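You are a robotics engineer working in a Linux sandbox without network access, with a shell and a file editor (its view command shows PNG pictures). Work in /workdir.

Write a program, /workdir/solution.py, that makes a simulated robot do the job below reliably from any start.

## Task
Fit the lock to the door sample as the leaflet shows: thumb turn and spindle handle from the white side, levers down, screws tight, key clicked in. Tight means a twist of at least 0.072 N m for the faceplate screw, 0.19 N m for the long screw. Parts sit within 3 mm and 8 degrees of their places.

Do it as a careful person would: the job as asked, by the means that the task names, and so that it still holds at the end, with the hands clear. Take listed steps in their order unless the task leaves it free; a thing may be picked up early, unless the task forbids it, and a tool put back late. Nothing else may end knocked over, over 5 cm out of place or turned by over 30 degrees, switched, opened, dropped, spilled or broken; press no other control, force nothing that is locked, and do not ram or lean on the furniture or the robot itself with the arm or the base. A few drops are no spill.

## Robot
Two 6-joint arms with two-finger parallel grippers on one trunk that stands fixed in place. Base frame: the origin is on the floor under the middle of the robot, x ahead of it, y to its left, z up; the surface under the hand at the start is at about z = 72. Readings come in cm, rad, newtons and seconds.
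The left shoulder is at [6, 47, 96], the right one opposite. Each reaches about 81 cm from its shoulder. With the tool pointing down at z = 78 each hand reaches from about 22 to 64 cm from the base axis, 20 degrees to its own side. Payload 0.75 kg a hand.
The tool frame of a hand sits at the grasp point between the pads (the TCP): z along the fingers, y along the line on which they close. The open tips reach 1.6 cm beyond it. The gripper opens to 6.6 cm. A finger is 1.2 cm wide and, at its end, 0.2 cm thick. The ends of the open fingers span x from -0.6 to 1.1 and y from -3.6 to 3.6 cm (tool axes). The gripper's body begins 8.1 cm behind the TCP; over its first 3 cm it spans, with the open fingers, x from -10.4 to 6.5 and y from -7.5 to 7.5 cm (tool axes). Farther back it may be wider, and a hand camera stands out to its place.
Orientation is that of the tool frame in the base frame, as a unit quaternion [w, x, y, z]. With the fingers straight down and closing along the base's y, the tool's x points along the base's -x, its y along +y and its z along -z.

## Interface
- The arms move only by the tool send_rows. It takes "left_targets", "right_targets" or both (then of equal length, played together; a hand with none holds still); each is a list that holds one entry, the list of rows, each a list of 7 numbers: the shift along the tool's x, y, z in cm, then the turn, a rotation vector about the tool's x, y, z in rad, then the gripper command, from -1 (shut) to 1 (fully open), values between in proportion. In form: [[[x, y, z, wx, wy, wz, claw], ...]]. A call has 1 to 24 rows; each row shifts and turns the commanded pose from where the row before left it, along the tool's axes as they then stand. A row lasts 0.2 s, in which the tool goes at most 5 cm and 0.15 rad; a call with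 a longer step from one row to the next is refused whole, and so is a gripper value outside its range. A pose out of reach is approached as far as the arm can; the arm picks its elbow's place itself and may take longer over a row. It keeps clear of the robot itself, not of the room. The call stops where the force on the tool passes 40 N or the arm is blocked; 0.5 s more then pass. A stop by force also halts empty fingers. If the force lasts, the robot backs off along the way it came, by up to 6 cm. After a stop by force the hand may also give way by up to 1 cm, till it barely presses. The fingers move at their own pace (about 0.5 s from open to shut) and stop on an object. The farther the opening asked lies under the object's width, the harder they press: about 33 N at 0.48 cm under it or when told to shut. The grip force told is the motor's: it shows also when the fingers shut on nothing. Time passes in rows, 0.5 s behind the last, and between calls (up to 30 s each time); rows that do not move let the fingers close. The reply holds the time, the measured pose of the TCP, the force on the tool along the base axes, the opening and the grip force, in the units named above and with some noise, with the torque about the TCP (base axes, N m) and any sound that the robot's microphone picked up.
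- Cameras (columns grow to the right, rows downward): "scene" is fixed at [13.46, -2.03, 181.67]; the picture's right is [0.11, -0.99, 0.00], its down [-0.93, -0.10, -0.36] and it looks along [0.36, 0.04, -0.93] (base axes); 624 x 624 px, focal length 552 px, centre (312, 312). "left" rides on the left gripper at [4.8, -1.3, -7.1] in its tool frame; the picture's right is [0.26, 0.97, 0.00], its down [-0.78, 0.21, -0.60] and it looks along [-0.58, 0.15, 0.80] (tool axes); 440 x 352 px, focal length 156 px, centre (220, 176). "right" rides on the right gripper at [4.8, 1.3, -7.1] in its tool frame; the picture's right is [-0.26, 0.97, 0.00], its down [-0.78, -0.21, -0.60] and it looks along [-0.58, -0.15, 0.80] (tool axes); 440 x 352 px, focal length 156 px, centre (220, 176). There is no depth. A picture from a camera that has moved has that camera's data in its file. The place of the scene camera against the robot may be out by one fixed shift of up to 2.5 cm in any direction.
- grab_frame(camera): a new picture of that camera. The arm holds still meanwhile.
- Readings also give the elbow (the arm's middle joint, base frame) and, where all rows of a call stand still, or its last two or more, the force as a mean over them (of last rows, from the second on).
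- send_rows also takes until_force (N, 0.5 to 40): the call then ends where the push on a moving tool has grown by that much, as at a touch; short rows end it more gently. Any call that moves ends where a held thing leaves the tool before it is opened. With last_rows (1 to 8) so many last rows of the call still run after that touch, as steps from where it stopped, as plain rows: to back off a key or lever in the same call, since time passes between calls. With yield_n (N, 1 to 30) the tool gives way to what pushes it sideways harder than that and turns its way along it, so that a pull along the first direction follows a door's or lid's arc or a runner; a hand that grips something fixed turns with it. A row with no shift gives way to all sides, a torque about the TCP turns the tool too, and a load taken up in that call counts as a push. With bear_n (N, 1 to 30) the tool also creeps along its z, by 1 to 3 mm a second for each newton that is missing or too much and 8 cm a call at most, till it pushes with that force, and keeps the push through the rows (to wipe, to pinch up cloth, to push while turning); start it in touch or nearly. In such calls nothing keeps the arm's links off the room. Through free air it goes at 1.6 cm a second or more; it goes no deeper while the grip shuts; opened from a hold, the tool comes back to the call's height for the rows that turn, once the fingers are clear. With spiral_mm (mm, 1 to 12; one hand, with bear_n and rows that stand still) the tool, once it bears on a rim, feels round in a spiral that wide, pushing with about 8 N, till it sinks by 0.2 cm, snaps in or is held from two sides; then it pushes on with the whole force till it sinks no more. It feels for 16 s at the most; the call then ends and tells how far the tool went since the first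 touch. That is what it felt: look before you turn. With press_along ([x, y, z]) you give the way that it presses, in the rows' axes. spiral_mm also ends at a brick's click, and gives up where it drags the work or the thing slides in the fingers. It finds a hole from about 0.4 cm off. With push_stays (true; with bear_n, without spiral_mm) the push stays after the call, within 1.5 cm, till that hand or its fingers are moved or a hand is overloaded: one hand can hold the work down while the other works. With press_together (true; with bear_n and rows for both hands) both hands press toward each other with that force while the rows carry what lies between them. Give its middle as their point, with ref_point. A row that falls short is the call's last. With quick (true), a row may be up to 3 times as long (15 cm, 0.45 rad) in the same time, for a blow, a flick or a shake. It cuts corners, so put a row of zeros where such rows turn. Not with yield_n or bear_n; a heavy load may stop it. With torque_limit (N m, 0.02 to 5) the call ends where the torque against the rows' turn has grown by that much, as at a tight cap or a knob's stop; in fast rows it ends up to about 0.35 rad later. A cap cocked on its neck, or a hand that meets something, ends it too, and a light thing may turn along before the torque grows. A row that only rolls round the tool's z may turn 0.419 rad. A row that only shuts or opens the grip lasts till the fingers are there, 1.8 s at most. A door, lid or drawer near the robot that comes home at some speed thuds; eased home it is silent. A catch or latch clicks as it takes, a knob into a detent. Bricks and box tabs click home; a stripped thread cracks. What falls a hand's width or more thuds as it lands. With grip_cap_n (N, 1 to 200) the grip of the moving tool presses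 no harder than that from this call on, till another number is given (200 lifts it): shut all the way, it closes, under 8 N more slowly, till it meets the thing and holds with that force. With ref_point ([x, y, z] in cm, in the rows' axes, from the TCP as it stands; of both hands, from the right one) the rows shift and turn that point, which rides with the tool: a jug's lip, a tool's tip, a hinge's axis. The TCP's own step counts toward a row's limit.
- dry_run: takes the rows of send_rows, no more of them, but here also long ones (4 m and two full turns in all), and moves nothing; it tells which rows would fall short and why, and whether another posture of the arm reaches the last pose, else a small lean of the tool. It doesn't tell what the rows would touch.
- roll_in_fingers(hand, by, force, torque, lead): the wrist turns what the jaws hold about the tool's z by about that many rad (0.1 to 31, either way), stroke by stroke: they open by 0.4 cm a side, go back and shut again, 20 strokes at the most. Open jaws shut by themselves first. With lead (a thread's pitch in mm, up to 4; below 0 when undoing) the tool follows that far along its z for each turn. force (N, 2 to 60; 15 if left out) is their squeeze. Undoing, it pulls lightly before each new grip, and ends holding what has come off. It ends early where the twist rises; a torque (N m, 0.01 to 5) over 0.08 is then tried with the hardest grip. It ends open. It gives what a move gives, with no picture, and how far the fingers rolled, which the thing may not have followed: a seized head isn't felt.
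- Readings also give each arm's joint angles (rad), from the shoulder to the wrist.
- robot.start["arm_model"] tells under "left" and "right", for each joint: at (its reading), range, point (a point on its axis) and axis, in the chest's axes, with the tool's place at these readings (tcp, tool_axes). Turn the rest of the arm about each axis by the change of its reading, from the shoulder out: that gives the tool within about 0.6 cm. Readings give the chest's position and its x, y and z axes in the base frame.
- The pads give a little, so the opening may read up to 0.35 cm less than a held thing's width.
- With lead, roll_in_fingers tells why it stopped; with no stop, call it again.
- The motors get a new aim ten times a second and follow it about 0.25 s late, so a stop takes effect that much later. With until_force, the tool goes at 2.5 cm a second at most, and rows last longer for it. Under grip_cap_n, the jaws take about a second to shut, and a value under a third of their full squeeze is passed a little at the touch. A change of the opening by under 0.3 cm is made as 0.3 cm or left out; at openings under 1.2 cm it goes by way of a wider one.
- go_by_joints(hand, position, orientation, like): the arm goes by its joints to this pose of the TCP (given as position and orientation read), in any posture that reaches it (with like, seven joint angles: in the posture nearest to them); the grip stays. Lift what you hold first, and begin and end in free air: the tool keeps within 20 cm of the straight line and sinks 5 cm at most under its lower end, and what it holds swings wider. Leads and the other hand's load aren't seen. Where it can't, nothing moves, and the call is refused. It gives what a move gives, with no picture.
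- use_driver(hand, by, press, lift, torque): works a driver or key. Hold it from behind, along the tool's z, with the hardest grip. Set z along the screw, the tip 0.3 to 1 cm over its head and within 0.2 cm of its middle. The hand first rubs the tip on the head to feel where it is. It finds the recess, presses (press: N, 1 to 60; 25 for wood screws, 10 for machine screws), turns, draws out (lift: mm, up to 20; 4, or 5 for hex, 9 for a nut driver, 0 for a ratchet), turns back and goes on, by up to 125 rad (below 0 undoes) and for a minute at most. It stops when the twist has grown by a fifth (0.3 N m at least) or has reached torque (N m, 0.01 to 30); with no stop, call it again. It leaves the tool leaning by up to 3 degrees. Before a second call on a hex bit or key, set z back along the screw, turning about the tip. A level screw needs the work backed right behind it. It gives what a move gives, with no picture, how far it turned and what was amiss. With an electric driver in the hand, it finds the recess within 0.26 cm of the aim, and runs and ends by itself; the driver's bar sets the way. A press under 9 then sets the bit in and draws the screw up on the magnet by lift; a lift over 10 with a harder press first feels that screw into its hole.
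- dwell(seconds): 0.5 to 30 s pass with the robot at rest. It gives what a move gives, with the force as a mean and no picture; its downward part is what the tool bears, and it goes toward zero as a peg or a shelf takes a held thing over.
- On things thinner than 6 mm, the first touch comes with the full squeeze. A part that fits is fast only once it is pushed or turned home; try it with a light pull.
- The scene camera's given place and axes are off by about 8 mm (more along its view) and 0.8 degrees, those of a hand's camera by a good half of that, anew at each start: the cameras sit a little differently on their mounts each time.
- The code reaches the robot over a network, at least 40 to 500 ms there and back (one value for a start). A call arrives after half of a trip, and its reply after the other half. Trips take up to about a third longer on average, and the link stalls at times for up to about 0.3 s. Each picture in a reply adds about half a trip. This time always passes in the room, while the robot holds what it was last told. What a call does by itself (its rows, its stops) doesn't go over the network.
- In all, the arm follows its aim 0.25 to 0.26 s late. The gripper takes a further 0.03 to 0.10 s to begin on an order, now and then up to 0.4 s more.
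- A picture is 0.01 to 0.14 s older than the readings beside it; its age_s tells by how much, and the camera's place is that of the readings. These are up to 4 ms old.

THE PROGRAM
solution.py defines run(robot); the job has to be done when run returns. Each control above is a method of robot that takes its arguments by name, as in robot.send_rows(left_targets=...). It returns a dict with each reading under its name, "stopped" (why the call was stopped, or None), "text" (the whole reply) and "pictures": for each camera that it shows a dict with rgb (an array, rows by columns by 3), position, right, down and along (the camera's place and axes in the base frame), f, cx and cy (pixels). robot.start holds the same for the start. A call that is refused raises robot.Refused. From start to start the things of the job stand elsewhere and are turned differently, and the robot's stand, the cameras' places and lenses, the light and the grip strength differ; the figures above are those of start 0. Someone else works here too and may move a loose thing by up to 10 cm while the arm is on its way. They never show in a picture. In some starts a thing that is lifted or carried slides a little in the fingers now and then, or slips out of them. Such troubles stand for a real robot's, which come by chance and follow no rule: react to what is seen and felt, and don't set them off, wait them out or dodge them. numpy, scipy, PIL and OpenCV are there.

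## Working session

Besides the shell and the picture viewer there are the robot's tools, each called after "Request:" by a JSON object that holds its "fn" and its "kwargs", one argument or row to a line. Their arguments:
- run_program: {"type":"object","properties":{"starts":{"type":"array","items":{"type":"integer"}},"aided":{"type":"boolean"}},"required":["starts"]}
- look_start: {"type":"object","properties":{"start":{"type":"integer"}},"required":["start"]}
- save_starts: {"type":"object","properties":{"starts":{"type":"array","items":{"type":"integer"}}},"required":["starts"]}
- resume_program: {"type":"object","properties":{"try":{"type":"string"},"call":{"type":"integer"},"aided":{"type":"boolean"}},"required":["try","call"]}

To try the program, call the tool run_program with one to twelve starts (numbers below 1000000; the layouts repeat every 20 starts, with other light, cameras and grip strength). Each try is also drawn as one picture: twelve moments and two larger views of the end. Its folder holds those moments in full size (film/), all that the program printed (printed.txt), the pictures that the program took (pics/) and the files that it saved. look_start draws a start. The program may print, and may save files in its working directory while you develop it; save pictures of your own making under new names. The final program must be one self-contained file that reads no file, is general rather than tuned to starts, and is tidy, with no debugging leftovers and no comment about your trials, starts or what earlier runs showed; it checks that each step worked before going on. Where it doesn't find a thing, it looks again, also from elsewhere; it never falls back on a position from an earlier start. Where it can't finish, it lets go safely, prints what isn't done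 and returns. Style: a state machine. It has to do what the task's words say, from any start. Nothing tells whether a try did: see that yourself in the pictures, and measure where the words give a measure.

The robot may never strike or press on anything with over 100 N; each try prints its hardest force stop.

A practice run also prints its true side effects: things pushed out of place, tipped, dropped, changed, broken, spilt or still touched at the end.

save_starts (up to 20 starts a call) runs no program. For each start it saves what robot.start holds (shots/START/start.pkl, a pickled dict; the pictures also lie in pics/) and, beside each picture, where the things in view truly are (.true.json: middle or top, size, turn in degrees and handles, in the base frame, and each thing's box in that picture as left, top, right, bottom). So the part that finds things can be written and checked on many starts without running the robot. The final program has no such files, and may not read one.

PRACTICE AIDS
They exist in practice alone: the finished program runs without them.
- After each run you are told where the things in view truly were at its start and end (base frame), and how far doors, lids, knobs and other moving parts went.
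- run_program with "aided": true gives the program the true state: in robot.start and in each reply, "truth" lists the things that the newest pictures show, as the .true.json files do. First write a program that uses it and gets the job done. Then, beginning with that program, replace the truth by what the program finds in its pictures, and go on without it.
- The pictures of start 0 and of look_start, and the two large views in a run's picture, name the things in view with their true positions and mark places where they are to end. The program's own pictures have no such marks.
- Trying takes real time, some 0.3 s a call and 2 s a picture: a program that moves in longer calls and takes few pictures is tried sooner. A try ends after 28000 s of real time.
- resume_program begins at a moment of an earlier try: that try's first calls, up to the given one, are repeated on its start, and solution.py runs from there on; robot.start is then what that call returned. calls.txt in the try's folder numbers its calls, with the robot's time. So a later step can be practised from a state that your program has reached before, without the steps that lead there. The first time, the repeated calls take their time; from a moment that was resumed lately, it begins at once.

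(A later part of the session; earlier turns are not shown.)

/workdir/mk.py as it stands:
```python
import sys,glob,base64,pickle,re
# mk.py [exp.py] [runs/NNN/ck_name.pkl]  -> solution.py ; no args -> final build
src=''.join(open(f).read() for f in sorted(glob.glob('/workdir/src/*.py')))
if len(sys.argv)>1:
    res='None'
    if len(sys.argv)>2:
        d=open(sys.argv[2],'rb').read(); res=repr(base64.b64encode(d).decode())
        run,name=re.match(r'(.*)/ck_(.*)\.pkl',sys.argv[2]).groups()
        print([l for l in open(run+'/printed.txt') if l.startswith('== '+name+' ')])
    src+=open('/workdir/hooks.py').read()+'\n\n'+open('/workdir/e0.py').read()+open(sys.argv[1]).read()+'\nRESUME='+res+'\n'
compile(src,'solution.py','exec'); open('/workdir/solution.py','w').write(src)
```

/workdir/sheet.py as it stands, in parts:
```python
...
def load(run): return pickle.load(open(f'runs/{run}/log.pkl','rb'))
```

Request:
{"fn": "resume_program", "kwargs": {
  "try": "031_start0",
  "call": 132,
  "aided": true
}}

```text
start 0: the program ran to its end; ended at 281 s after 48 calls; force stops 0; side effects: wj lock tools power is still touched; picture: runs/032_start0/film.png
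truly, at the start (base frame, cm): mortise lock middle [51.9, 18.2, 77.5], turned -72.0 degrees; lock cylinder middle [58.0, 41.4, 74.5], turned -154.0 degrees; spindle handle middle [43.4, 37.2, 72.9], turned 12.0 degrees; socket handle middle [35.9, -19.5, 72.9], turned 26.0 degrees; door key middle [68.4, -18.6, 74.4], turned -98.0 degrees; door sample middle [52.0, 0.0, 81.2], turned -90.0 degrees; lock holder middle [51.9, 18.2, 74.0], turned -72.0 degrees; screw stand middle [49.0, -37.5, 74.2], turned -57.0 degrees; electric cross screwdriver middle [68.3, -35.5, 87.9], turned -77.0 degrees
truly, at the end (base frame, cm): mortise lock middle [51.9, 0.1, 87.7], turned -90.0 degrees; lock cylinder middle [58.0, 41.4, 74.5], turned -154.0 degrees; spindle handle middle [43.4, 37.2, 72.9], turned 12.0 degrees; socket handle middle [35.9, -19.5, 72.9], turned 26.0 degrees; door key middle [68.4, -18.6, 74.4], turned -98.0 degrees; faceplate screw middle [41.9, 0.0, 89.7], turned -147.0 degrees; faceplate screw middle [61.7, -0.5, 91.1], turned -52.0 degrees; electric cross screwdriver middle [42.2, -0.1, 105.9], turned -1.0 degrees; way bar (green end pushed in: it drives in; red: o middle [42.1, -0.6, 100.8], slid to 0.5 (shut -0.5, open 0.5); electric cross screwdriver shaft middle [42.0, 0.0, 95.5], turned to -2311.2 degrees (shut 0.0, open 360.0); door sample middle [52.0, 0.0, 81.2], turned -90.0 degrees; lock holder middle [51.8, 18.3, 74.0], turned -72.0 degrees; key rest middle [68.3, -18.7, 73.0], turned -98.0 degrees
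truly, parts that move: way bar (green end pushed in: it drives in; red: o slides from -5 (shut) to 5 (open) mm: 5 at the start, 5 to 5 on the way, 5 at the end; electric cross screwdriver shaft turns from 0 (shut) to 360 (open) degrees: -0 at the start, -2311.2 to -0 on the way, -2311.2 at the end
  fit4 c144 r driver sup 0.65 ext 200 [0.22 0.13 -0.14 | -0.4 0.2 5.6] chi 4.8
[0.66 0.33 1.66 1.73 0.82 1.19]
== driverover  call 147  t=256.1  cpu 2
  fit5 c148 l door sup 0.80 ext 170 [0.06 0.04 0.01 | -0.2 -0.0 -0.1] chi 1.6
  fit6 c148 l lock sup 0.94 ext 111 [-0.01 -0.03 -0.04 | 0.2 0.0 0.1] chi 1.5
  fit7 c148 l screw sup 0.69 ext 46 [0.01 0.01 -0.00 | 0.0 1.2 -0.0] chi 0.7
  fit8 c148 l driver sup 0.74 ext 74 [-0.26 -0.20 -0.00 | -0.3 0.1 0.2] chi 2.7
True 4 [-0.07 0.05 0.05 | -0.2 -0.1 0.0]
  fit9 c153 l door sup 0.80 ext 170 [0.01 -0.03 0.02 | -0.1 0.0 -0.1] chi 1.4
  fit10 c153 l lock sup 0.96 ext 111 [-0.00 -0.01 -0.00 | 0.1 0.0 0.1] chi 0.8
  fit11 c153 l screw sup 0.72 ext 46 [0.00 -0.00 0.01 | -0.6 0.2 -0.0] chi 0.5
  fit12 c153 l driver sup 0.77 ext 86 [-0.00 0.02 -0.00 | 0.1 -0.0 0.0] chi 0.3
True 5 [0.02 0.01 -0.05 | -0.0 -0.1 0.0]
== driveron  call 158  t=267.1  cpu 4
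0 [-0.07 0.09 0.03 | 0.4 0.0 -0.0] [-0.3  0.8  2.3] [-0.03 -0.09 -0.12] [([41.9, 0.0, 90.2], -29.0, 0)] [[[41.9, 0.0, 91.2], -11.5]] 268.4
0 [-0.06 0.07 0.03 | 0.4 -0.0 -0.0] [ 4.1  4.8 -3.8] [ 0.19 -0.04 -0.04] [([41.9, 0.0, 90.2], -29.0, 0)] [[[41.9, 0.0, 91.2], -11.5]] 269.7
4 [-0.03 -0.04 -0.12 | 0.0 -0.3 0.0] [-5.7 -3.7  3.4] [ 0.2  -0.06 -0.09] [([41.9, 0.0, 90.2], -94.0, 0)] [[[41.9, 0.0, 91.1], -77.9]] 271.2
8 [-0.02 -0.07 -0.20 | -0.1 -0.4 0.0] [-3.5 -1.6  9.6] [-0.02 -0.03 -0.14] [([41.9, 0.0, 90.1], -108.0, 0)] [[[41.9, 0.0, 91.0], -452.2]] 272.3
12 [0.03 -0.24 -0.42 | -0.6 -0.7 0.0] [-4.1 -1.5 12.4] [ 0.25 -0.01 -0.19] [([41.9, 0.0, 89.9], 14.0, 0)] [[[41.9, 0.0, 90.8], -1411.0]] 273.6
15 [0.03 -0.29 -0.65 | -0.8 -1.1 0.0] [-3.  -1.7 15.6] [0.31 0.06 0.  ] [([41.9, 0.0, 89.7], -79.0, 0)] [[[41.9, 0.0, 90.6], -2233.0]] 274.8
  [171] heard: click
15 [0.19 -0.33 -0.72 | -1.1 -1.8 0.1] [-4.4 -2.3 16.2] [ 0.34 -0.11 -0.18] [([41.9, 0.0, 89.7], -148.0, 0)] [[[41.9, 0.0, 90.6], -2311.2]] 276.4
15 [0.17 -0.35 -0.74 | -0.9 -1.4 0.0] [-3.2 -2.  18.1] [ 0.23 -0.13 -0.15] [([41.9, 0.0, 89.7], -149.0, 0)] [[[41.9, 0.0, 90.6], -2311.2]] 277.5
15 [0.21 -0.33 -0.74 | -0.7 -1.2 0.0] [-4.8 -2.2 16.8] [ 0.26 -0.04 -0.21] [([41.9, 0.0, 89.7], -148.0, 0)] [[[41.9, 0.0, 90.6], -2311.2]] 278.6
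15 [0.24 -0.31 -0.76 | -0.9 -1.3 0.0] [-3.3 -2.1 16.3] [ 0.4  -0.1  -0.31] [([41.9, 0.0, 89.7], -148.0, 0)] [[[41.9, 0.0, 90.6], -2311.2]] 279.5
15 [0.25 -0.31 -0.75 | -0.6 -1.5 0.0] [-3.9 -2.7 17.8] [ 0.23 -0.16 -0.2 ] [([41.9, 0.0, 89.7], -147.0, 0)] [[[41.9, 0.0, 90.6], -2311.2]] 280.4
cpu 4
```

```bash
cd /workdir
cat > lay.py <<'EOF'
import json,glob,numpy as np
LAY=[]
for s in range(20):
    T={}
    for f in glob.glob('/workdir/shots/%d/pics/*.true.json'%s):
        d=json.load(open(f)); d=d['things'] if isinstance(d,dict) and 'things' in d else d
        for t in d: T[t['name']]=t
    LAY.append(T)
if __name__=='__main__':
    for s,T in enumerate(LAY):
        def f(n,o=90):
            t=T.get(n); return '%3.0f %3.0f %4.0f'%(t['centre'][0],t['centre'][1],(t['yaw']+o+180)%360-180) if t else ' '*12
        print('%2d'%s,' | '.join([f('door sample')[:7],f('mortise lock'),f('lock cylinder'),f('cylinder rest')[7:],f('spindle handle',0),f('socket handle',0),f('door key'),f('screw stand'),f('electric cross screwdriver'),f('leaflet')]))
EOF
python3 lay.py
```

```text
 0  52   0 |  52  18   18 |  58  41  -64 |       |  43  37   12 |  36 -20   26 |  68 -19   -8 |  49 -38   33 |  68 -36   13 |             
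 1  52  -5 |  51  13   21 |  50  32  -63 |       |  37  31   -2 |  35 -20    4 |  50 -25   -3 |  48 -36    9 |  60 -37   14 |             
 2  57   5 |  48  20  -18 |  67  45  -82 |       |  46  42    5 |  40 -14  -10 |  64 -19    7 |  42 -33    8 |  58 -34   22 |             
 3  57   0 |  48  19   -5 |  63  37  -73 |       |  48  40   34 |  43 -14   -6 |  60 -19  -17 |  44 -35   -3 |  59 -40   -6 |             
 4  57  -5 |  48  12  -26 |  66  34  -32 |       |  51  36   19 |  50 -22   27 |  67 -18    3 |  45 -35    2 |              |             
 5  57   5 |  55  26  -16 |  55  42  -85 |       |  40  41   -7 |  53 -15   21 |  67 -17   -3 |  44 -32  -14 |  57 -27   11 |             
 6  52  10 |  58  28   -9 |  62  42  -56 |    11 |  38  49    7 |  40  -9    0 |  54 -10   27 |  45 -24   14 |  56 -29  -36 |             
 7  57  -5 |  54  16   12 |  58  32  -84 |       |  45  34   -8 |  41 -22   27 |  62 -29   -1 |  44 -35   -4 |              |             
 8  57  -5 |  61  17   16 |  67  31  -59 |       |  46  33  -20 |  50 -28   20 |  55 -19   10 |  54 -41  -13 |  70 -37    0 |             
 9  52   0 |  53  20  -10 |  57  38  -33 |       |  41  35  -32 |  45 -19   33 |  59 -15  -29 |  47 -38  -14 |  66 -34    2 |             
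10  57   5 |  63  25   22 |  61  44  -55 |       |  48  43   23 |  40 -12   16 |  53 -18   -9 |  44 -32   39 |  56 -30   16 |             
11  52   0 |  42  17  -12 |  54  43  -88 |   -21 |  42  35    2 |  47 -22    7 |  68 -18   -3 |  46 -39   -5 |  67 -33  -19 |             
12  52   0 |  40  18  -16 |  56  26  -53 |       |  37  39   -8 |  41 -18  -10 |  55 -20   37 |  47 -32  -21 |  66 -36   21 |             
13  57  -5 |  55  17   13 |  59  38 -103 |       |  39  31   -8 |  53 -22  -16 |  70 -20    4 |  47 -38  -14 |  65 -36   19 |             
14  57   5 |  56  22  -25 |  61  42  -75 |    -8 |  47  36    0 |  49 -11  -32 |  66 -13   36 |  42 -32   27 |  57 -31  -36 |             
15  52   5 |  58  22   26 |  51  47 -100 |       |  37  38  -14 |  46 -10  -10 |  63 -15  -39 |  46 -35  -28 |  60 -27  -29 |             
16         |  54  24   -8 |  70  36  -51 |       |  53  42   29 |  50  -9    9 |  60 -20   16 |  46 -26   36 |              |             
17  57   0 |  45  22   -1 |  58  41  -95 |       |  45  38   -1 |  50 -15   10 |  66 -16    6 |              |              |             
18  57  -5 |  54   9    5 |  56  35  -75 |    -8 |  41  26   11 |  45 -23   20 |  58 -18   -9 |  45 -36  -13 |  61 -37   -7 |             
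19  57   5 |  58  25  -31 |  60  45  -33 |       |  46  44   21 |  42 -18   17 |  53 -16   30 |  45 -33  -15 |  58 -33   34 |             
```

```bash
cd /workdir && ls && wc -l src/*.py e*.py hooks.py mk.py
```

```text
bot.py
dev.py
e0.py
e1.py
e2.py
e3.py
e4.py
e5.py
e6.py
e7.py
fs.py
hooks.py
kin.py
lay.py
main.py
mdl.py
mk.py
mont.py
old
pics
runs
sheet.py
shots
solution.py
src
start0
t_q.py
v
   92 src/10_geometry.py
  146 src/20_shape.py
  155 src/30_models.py
  206 src/40_vision.py
  117 src/50_scene.py
   82 src/55_kinematics.py
  369 src/58_arm.py
   98 src/70_job.py
   75 e0.py
   23 e1.py
   27 e2.py
   14 e3.py
   12 e4.py
   27 e5.py
   19 e6.py
    5 e7.py
  110 hooks.py
   11 mk.py
 1588 total
```

```bash
cd /workdir && cat src/00* src/10_geometry.py src/20_shape.py src/30_models.py
```

```text
import cv2
import numpy as np
from scipy.sparse.csgraph import dijkstra
from scipy.spatial.distance import cdist
from scipy.spatial.transform import Rotation

# ----------------------------------------------------------------------------
# Geometry. Lengths are in cm, poses are 4 x 4 matrices.
# ----------------------------------------------------------------------------

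X, Y, Z = np.eye(3)
DEG = np.pi / 180
BENCH = 72.0


def unit(v):
    v = np.asarray(v, float)
    return v / np.maximum(np.linalg.norm(v, axis=-1, keepdims=True), 1e-9)


def turn(vector):
    """The rotation matrix of a rotation vector."""
    return cv2.Rodrigues(np.array(vector, float))[0]


def turn_vector(matrix):
    return Rotation.from_matrix(matrix).as_rotvec()


def pose(position=(0, 0, 0), rotation=None):
    result = np.eye(4)
    result[:3, 3] = position
    if rotation is not None:
        result[:3, :3] = rotation
    return result


def inverse(p):
    return pose(-p[:3, :3].T @ p[:3, 3], p[:3, :3].T)


def place(p, points):
    return np.asarray(points, float) @ p[:3, :3].T + p[:3, 3]


def axes(z, x):
    """The rotation whose z is along z and whose x is as near to x as that allows."""
    z = unit(z)
    x = unit(np.asarray(x, float) - z * np.dot(x, z))
    return np.column_stack([x, np.cross(z, x), z])


def nudged(p, step):
    """The pose shifted by step[:3] and turned about its own origin by step[3:]."""
    return pose(p[:3, 3] + step[:3], turn(step[3:]) @ p[:3, :3])


def shifted(p, shift):
    return pose(p[:3, 3] + shift, p[:3, :3])


def difference(a, b):
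    """The step that takes pose b to pose a."""
    return np.r_[a[:3, 3] - b[:3, 3], turn_vector(a[:3, :3] @ b[:3, :3].T)]


def between(a, b, share):
    return nudged(a, share * difference(b, a))


def heading(p):
    return np.arctan2(p[1, 0], p[0, 0])


def cross_matrix(v):
    return np.array([[0, -v[2], v[1]], [v[2], 0, -v[0]], [-v[1], v[0], 0]])


def carry(lever):
    """Maps a step at one point of a body to the step at the point `lever` away."""
    result = np.eye(6)
    result[:3, 3:] = -cross_matrix(lever)
    return result


def doubt(shift, angle, rotation=None, lever=(0, 0, 0)):
    """Covariance of a step: cm and degrees along given axes, at `lever` from the pivot."""
    basis = np.diag(np.r_[np.ones(3) * shift, np.ones(3) * angle * DEG] + 1e-5)
    if rotation is not None:
        basis = np.kron(np.eye(2), rotation) @ basis
    basis = carry(lever) @ basis
    return basis @ basis.T


# ----------------------------------------------------------------------------
# Shapes: the edges that a camera sees of a thing, and the solids that hide them.
# ----------------------------------------------------------------------------

# What changes across an edge, from inside to outside, in (light, red - blue, red - green).
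ANY, DARK, GREY, WARM, RED, BRIGHT = range(6)
CUES = np.array([[0, 0, 0], [1, 0, 0], [0, 1, 0], [0, -1, 0], [0, 0, -1], [-1, 0, 0]], np.float32)


class Shape:
    STEP = 0.2

    def __init__(self):
        self.marks = np.zeros((0, 18))   # point, tangent, two face normals, outward, cue, weight, length
        self.rods = np.zeros((0, 10))    # centre, tangent, radius, cue, weight, length
        self.solids = []                 # (pose, half sizes, is it round about its z)

    def mark(self, points, tangents, faces, outward, cue, weight, length):
        rows = np.zeros((len(points), 18))
        for i, part in enumerate((points, tangents, faces[0], faces[1], outward)):
            rows[:, 3 * i:3 * i + 3] = part
        rows[:, 15:] = cue, weight, length
        self.marks = np.vstack([self.marks, rows])

    def spaced(self, a, b):
        a, b = np.array(a, float), np.array(b, float)
        length = np.linalg.norm(b - a)
        count = max(2, int(length / self.STEP + 0.3))
        return a + (np.arange(count)[:, None] + 0.5) / count * (b - a), unit(b - a), length / count

    def edge(self, a, b, face, other, cue=ANY, weight=1.0):
        """A straight edge between two faces."""
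        points, tangent, length = self.spaced(a, b)
        self.mark(points, tangent, (face, other), unit(np.add(face, other)), cue, weight, length)

    def border(self, a, b, face, outward, cue=ANY, weight=1.0):
        """A straight border of a patch or hole that lies in a face."""
        points, tangent, length = self.spaced(a, b)
        self.mark(points, tangent, (face, face), outward, cue, weight, length)

    def outline(self, corners, face, cue=ANY, weight=1.0, closed=True):
        corners = np.array(corners, float)
        for a, b in list(zip(corners, np.roll(corners, -1, 0)))[:None if closed else -1]:
            outward = unit(np.cross(b - a, face))
            self.border(a, b, face, outward * np.sign(outward @ (a - corners.mean(0))), cue, weight)

    def ring(self, centre, face, radius, cue=DARK, weight=1.0, rim=False, arc=np.pi):
        """A round hole in a face or, with rim, the rim of a round end; arc counts from x."""
        frame = axes(face, X if abs(face[0]) < 0.9 else Y)
        count = max(12, int(2 * arc * radius / self.STEP * 1.5))
        angles = ((np.arange(count) + 0.5) / count * 2 - 1) * arc
        outward = np.outer(np.cos(angles), frame[:, 0]) + np.outer(np.sin(angles), frame[:, 1])
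        self.mark(np.add(centre, radius * outward), np.cross(face, outward),
                  (face, outward if rim else face), unit(outward + face) if rim else outward,
                  cue, weight, 2 * arc * radius / count)

    def box(self, low, high):
        low, high = np.minimum(low, high), np.maximum(low, high)
        self.solids.append((pose((low + high) / 2), (high - low) / 2, False))

    def block(self, low, high, cue=ANY, weight=1.0, without=(), rounding=0.0):
        """A box with its edges, but for those of the faces whose normals are in `without`."""
        low, high = np.minimum(low, high), np.maximum(low, high)
        self.box(low + 0.3 * rounding, high - 0.3 * rounding)
        low, high = low + rounding, high - rounding
        for along in range(3):
            i, j = (along + 1) % 3, (along + 2) % 3
            for si, sj in ((-1, -1), (-1, 1), (1, -1), (1, 1)):
                faces = si * np.eye(3)[i], sj * np.eye(3)[j]
                if any(face @ normal > 0.5 for face in faces for normal in without):
                    continue
                a = np.where(faces[0] + faces[1] > 0, high, low)
                b = np.where(np.eye(3)[along] > 0, high, a)
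                if rounding:
                    self.rod(a, b, rounding, cue, weight, solid=False)
                else:
                    self.edge(a, b, *faces, cue, weight)

    def rod(self, a, b, radius, cue=ANY, weight=1.0, solid=True):
        """A round bar, whose outline depends on where it is seen from."""
        points, tangent, length = self.spaced(a, b)
        rows = np.zeros((len(points), 10))
        rows[:, :3], rows[:, 3:6], rows[:, 6:] = points, tangent, (radius, cue, weight, length)
        self.rods = np.vstack([self.rods, rows])
        if solid:
            frame = axes(tangent, X if abs(tangent[0]) < 0.9 else Y)
            half = np.array([radius, radius, length * len(points) / 2])
            self.solids.append((pose(points.mean(0), frame), half, True))

    def joined(self, other, where):
        """This shape together with another that sits at a pose in it."""
        result, marks, rods = Shape(), other.marks.copy(), other.rods.copy()
        for rows, vectors in ((marks, 5), (rods, 2)):
            for i in range(vectors):
                rows[:, 3 * i:3 * i + 3] = rows[:, 3 * i:3 * i + 3] @ where[:3, :3].T
            rows[:, :3] += where[:3, 3]
        result.marks, result.rods = np.vstack([self.marks, marks]), np.vstack([self.rods, rods])
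        result.solids = self.solids + other.solids_at(where)
        return result

    def solids_at(self, where):
        return [(where @ frame, half, is_round) for frame, half, is_round in self.solids]

    def balls(self, where):
        """Small balls (x, y, z, radius) along the edges."""
        rows = np.vstack([np.column_stack([self.marks[:, :3], np.full(len(self.marks), 0.1)]), self.rods[:, [0, 1, 2, 6]]])
        rows = rows[np.unique(np.round(rows[:, :3] / 2.2), axis=0, return_index=True)[1]]
        return np.column_stack([place(where, rows[:, :3]), rows[:, 3]])

    def edges_from(self, eye):
        """Rows of point, tangent, outward, cue, weight, length; and which of them face the eye."""
        m, r = self.marks, self.rods
        view = unit(eye - m[:, :3])
        one, two = (view * m[:, 6:9]).sum(1), (view * m[:, 9:12]).sum(1)
        flat = (m[:, 6:9] == m[:, 9:12]).all(1)
        crease = ~flat & (np.minimum(one, two) > 0.05)
        rows = [np.column_stack([m[:, :6], m[:, 12:15], np.where(crease, ANY, m[:, 15]),
                                 m[:, 16] * np.where(crease, 0.4, 1.0), m[:, 17]])]
        facing = [np.maximum(one, two) > np.where(flat, 0.2, 0.03)]
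        across = eye - r[:, :3]
        across -= r[:, 3:6] * (across * r[:, 3:6]).sum(1, keepdims=True)
        lean = np.minimum(r[:, 6:7] / (np.linalg.norm(across, axis=1, keepdims=True) + 1e-9), 1.0)
        for side in (-1, 1):
            outward = lean * unit(across) + side * np.sqrt(1 - lean ** 2) * np.cross(r[:, 3:6], unit(across))
            rows.append(np.column_stack([r[:, :3] + r[:, 6:7] * outward, r[:, 3:6], outward, r[:, 7:]]))
            facing.append(lean[:, 0] < 0.8)
        return np.vstack(rows), np.concatenate(facing)


def hidden(eye, points, solids, inset=0.02):
    """Which of the points lie behind one of the solids."""
    result = np.zeros(len(points), bool)
    for frame, half, is_round in solids:
        half = half - inset
        start = (eye - frame[:3, 3]) @ frame[:3, :3]
        ray = (points - eye) @ frame[:3, :3] + 1e-12
        first, last = (-half - start) / ray, (half - start) / ray
        enter, leave = np.minimum(first, last).max(1), np.maximum(first, last).min(1)
        if is_round:
            a, b = (ray[:, :2] ** 2).sum(1), ray[:, :2] @ start[:2]
            root = np.sqrt(np.maximum(b * b - a * (start[:2] @ start[:2] - half[0] ** 2), 0))
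            enter, leave = np.maximum(enter, (-b - root) / a), np.minimum(leave, (root - b) / a)
        result |= np.maximum(enter, 0) < np.minimum(leave, 1)
    return result


# ----------------------------------------------------------------------------
# The things of the job.
# ----------------------------------------------------------------------------

DOOR_TOP, PLATE_FACE, HOLE_HEIGHT = 18.5, 2.92, 13.5
PILOT_X, LONG_SCREW_X, SPINDLE_X, CYLINDER_X = 10.1, -5.2, 3.5, -3.5
NECK, LEVER, TUBE, SPINDLE = 4.65, 10.85, 0.95, 7.6


def door_shape(lock_in=False):
    """Origin under the middle of the base; y to the white side, x to the spindle's end."""
    s, floor = Shape(), DOOR_TOP - 0.3
    s.block((-14.5, -8.5, 0), (14.5, 8.5, 1.9), DARK, 0.5, without=[-Z])
    s.block((-13.52, -1.97, 1.9), (13.52, 1.97, floor), without=[Z])
    if not lock_in:
        s.outline([(-11.62, -1.2, DOOR_TOP), (11.62, -1.2, DOOR_TOP),
                   (11.62, 1.2, DOOR_TOP), (-11.62, 1.2, DOOR_TOP)], Z, ANY, 0.5)
        s.outline([(-7.66, -0.8, floor), (7.66, -0.8, floor), (7.66, 0.8, floor), (-7.66, 0.8, floor)], Z, DARK)
    for side in (-1, 1):
        face = side * PLATE_FACE
        s.edge((-13.52, side * 1.97, DOOR_TOP), (13.52, side * 1.97, DOOR_TOP), Z, side * Y)
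        s.edge((side * 13.52, -1.97, DOOR_TOP), (side * 13.52, 1.97, DOOR_TOP), Z, side * X)
        s.box((-13.52, side * 1.2, floor), (13.52, side * 1.97, DOOR_TOP))
        s.box((side * 11.62, -1.97, floor), (side * 13.52, 1.97, DOOR_TOP))
        s.box((-8.5, side * 1.97, 11.5), (7.5, face, 15.5))
        s.outline([(-8.5, face, 11.5), (7.5, face, 11.5), (7.5, face, 15.5), (-8.5, face, 15.5)], side * Y)
        s.ring((SPINDLE_X, face, HOLE_HEIGHT), side * Y, 0.7, DARK, 2)
        s.ring((CYLINDER_X, face, HOLE_HEIGHT), side * Y, 0.93, DARK, 2, arc=2.4)
        s.outline([(-4.2, face, 12.91), (-6.08, face, 12.91), (-6.08, face, 14.09), (-4.2, face, 14.09)],
                  side * Y, DARK, 2, closed=False)
        if not lock_in:
            s.ring((side * PILOT_X, 0, floor), Z, 0.25, DARK, 2)
    return s


def lock_shape():
    """Origin in the middle of the faceplate's top; x to the latch."""
    s = Shape()
    s.box((-11.5, -1.11, -0.3), (11.5, 1.11, 0))
    s.outline([(-11.5, -1.11, 0), (11.5, -1.11, 0), (11.5, 1.11, 0), (-11.5, 1.11, 0)], Z)
    s.ring((LONG_SCREW_X, 0, 0), Z, 0.28, DARK, 2)
    s.block((-2.15, -0.4, 0), (1.38, 0.4, 1.97), WARM, 2)
    s.border((4.3, -0.28, 1), (7.25, -0.28, 1), Z, -Y, WARM)
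    s.border((4.3, 0.28, 0), (7.25, 0.28, 0), Z, Y, WARM)
    s.box((4.3, -0.28, 0), (7.25, 0, 0.8))
    for side, x in ((-1, 4.3), (1, 7.25)):
        s.ring((side * PILOT_X, 0, 0), Z, 0.3, ANY, 2)
        s.border((x, 0.28, 0), (x, -0.28, 1), unit(Y + Z), side * X, WARM)
    s.block((-7.5, -0.65, -7.4), (7.5, 0.65, -0.3), without=[Z])
    return s


def cylinder_shape():
    """Origin on the barrel's axis beside the screw hole; y to the thumb turn, x away from the tail."""
    s = Shape()
    s.STEP = 0.12
    s.rod((0, -3.1, 0), (0, 3.05, 0), 0.83, WARM)
    s.ring((0, -3.1, 0), -Y, 0.83, WARM, rim=True)
    s.block((-2.49, -2.75, -0.48), (-0.6, 3.05, 0.48), WARM, without=[X])
    s.box((-2.4, -3.1, -0.38), (0, 0, 0.38))
    s.ring((-1.74, 0, 0.48), Z, 0.38, DARK, 2)
    s.rod((0, 3.05, 0), (0, 3.72, 0), 1.22, GREY)
    s.ring((0, 3.05, 0), -Y, 1.22, GREY, rim=True)
    s.ring((0, 3.72, 0), Y, 1.22, GREY, rim=True)
    s.block((-1.52, 3.72, -0.44), (1.52, 5.8, 0.44), GREY, rounding=0.2)
    return s


def key_shape():
    """Origin at the shoulder; y along the blade, z across its flat."""
    s = Shape()
    s.STEP = 0.1
    s.block((-1.25, -2.9, -0.38), (1.25, -0.27, 0.38), RED, rounding=0.2)
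    s.block((-0.6, -0.27, -0.15), (0.6, 0, 0.15), GREY, 0.5, without=[-Y])
    s.block((-0.43, 0, -0.1), (0.43, 2.6, 0.1), GREY, without=[-Y])
    return s


def driver_shape():
    """Origin at the bit's tip; z up the body, x away from the end of the bar that stands out."""
    s = Shape()
    s.block((-2.1, -2.1, 11), (2.1, 2.1, 22), WARM, rounding=0.45)
    s.rod((0, 0, 8.6), (0, 0, 11), 1.3, DARK)
    s.ring((0, 0, 8.6), -Z, 1.3, DARK, rim=True)
    s.rod((0, 0, 0.5), (0, 0, 8.6), 0.3)
    for y in (-2.13, 2.13):
        s.outline([(-1.4, y, 11.5), (1.4, y, 11.5), (1.4, y, 19), (-1.4, y, 19)], np.sign(y) * Y, DARK)
    s.block((-3.3, -0.39, 9.8), (-1.3, 0.39, 10.6), RED, without=[X])
    return s


def screw_shape(length):
    """Origin on top of the head; z up."""
    s = Shape()
    s.STEP = 0.1
    s.ring((0, 0, 0), Z, 0.43, GREY, 3)
    s.rod((0, 0, -0.35), (0, 0, 0), 0.43)
    s.rod((0, 0, 0.3 - length), (0, 0, -0.35), 0.24, GREY, 2)
    return s


def handle_shape(spindle):
    """Origin at the neck's free end; y along the neck to the bend, the lever along -z."""
    s = Shape()
    s.rod((0, 0, 0), (0, NECK - 1.5, 0), 0.8, GREY)
    s.rod((0, NECK, -1.5), (0, NECK, -LEVER), 0.8, GREY)
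    s.ring((0, 0, 0), -Y, TUBE, GREY, 2, rim=True)
    s.ring((0, NECK, -LEVER), -Z, TUBE, GREY, 2, rim=True)
    s.box((-0.7, NECK - 1.5, -1.5), (0.7, NECK + 0.6, 0.6))
    if spindle:
        s.block((-0.35, -SPINDLE, -0.35), (0.35, 0, 0.35), GREY, without=[Y])
    return s


def block_shape(low, high, weight=0.3):
    s = Shape()
    s.block(low, high, ANY, weight, without=[-Z])
    return s


def finger_shape(opening):
    """The edges of the fingers that their own camera sees, in the tool's frame."""
    s = Shape()
    s.STEP = 0.1
    for side in (-1, 1):
        def inner(x, z):
            return np.array([x, side * (opening / 2 + 0.105 * (1.6 - z)), z])

        face = unit([0, -side, -0.105])
        s.border(inner(-0.1, 1.62), inner(0.81, 1.62), face, Z, DARK, 2)
        s.border(inner(-0.1, 1.62), inner(-2.56, -5), face, -X, DARK)
        s.border(inner(1.07, -4.27), inner(1.97, -5.22), face, -X, DARK)
        s.border(inner(0.8, -5.51), inner(1.7, -5.51), face, Z, DARK)
        s.border(inner(0.92, -3.5), inner(1.07, -4.27), face, -X, DARK)
        s.border((0.81, side * (opening / 2 + 0.39), 1.62), (1.59, side * (opening / 2 + 1.91), -2.08), X, side * Y, DARK)
        for x in (-1.2, 0.02, 1.23):
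            s.ring(inner(x, -6.14), face, 0.1, DARK, 0.5)
    return s


def finger_hull(opening, side):
    corners = np.array([(0.8, 0, 1.6), (-0.2, 0, 1.6), (0.8, 0.35, 1.6), (2.9, 0.7, -5), (2.9, 2.3, -5), (-2.6, 0.7, -5),
                        (2.5, 0.7, -6.5), (2.5, 2.3, -6.5), (-3, 0.7, -6.9), (-3, 2.3, -6.9)])
    return (corners + Y * opening / 2) * [1, side, 1]


def hand_balls(opening):
    """Balls (x, y, z, radius) that fill out the gripper, in the tool's frame."""
    finger = [(0.35, 0.2, 1.1, 0.55), (0.25, 0.5, 0, 0.85), (0.1, 0.9, -1.6, 1.35), (0, 1.3, -3.6, 2.0), (0, 1.7, -6, 2.4)]
    balls = [(x, side * (opening / 2 + y), z, r) for x, y, z, r in finger for side in (-1, 1)]
    balls += [(x, y, -9.7, 1.9) for x in (-2.2, 0, 2.2) for y in (-6, -3, 0, 3, 6)]
    balls += [(5, y, -8.3, 1.8) for y in (-1.2, 1.2)] + [(-8.2, y, -10.3, 2.6) for y in (-1.2, 1.2)]
    return np.array(balls + [(-4, 0, -13, 2.5), (0, 0, -14, 3.5), (0, 0, -19, 4)])cat: 'src/00*': No such file or directory
```

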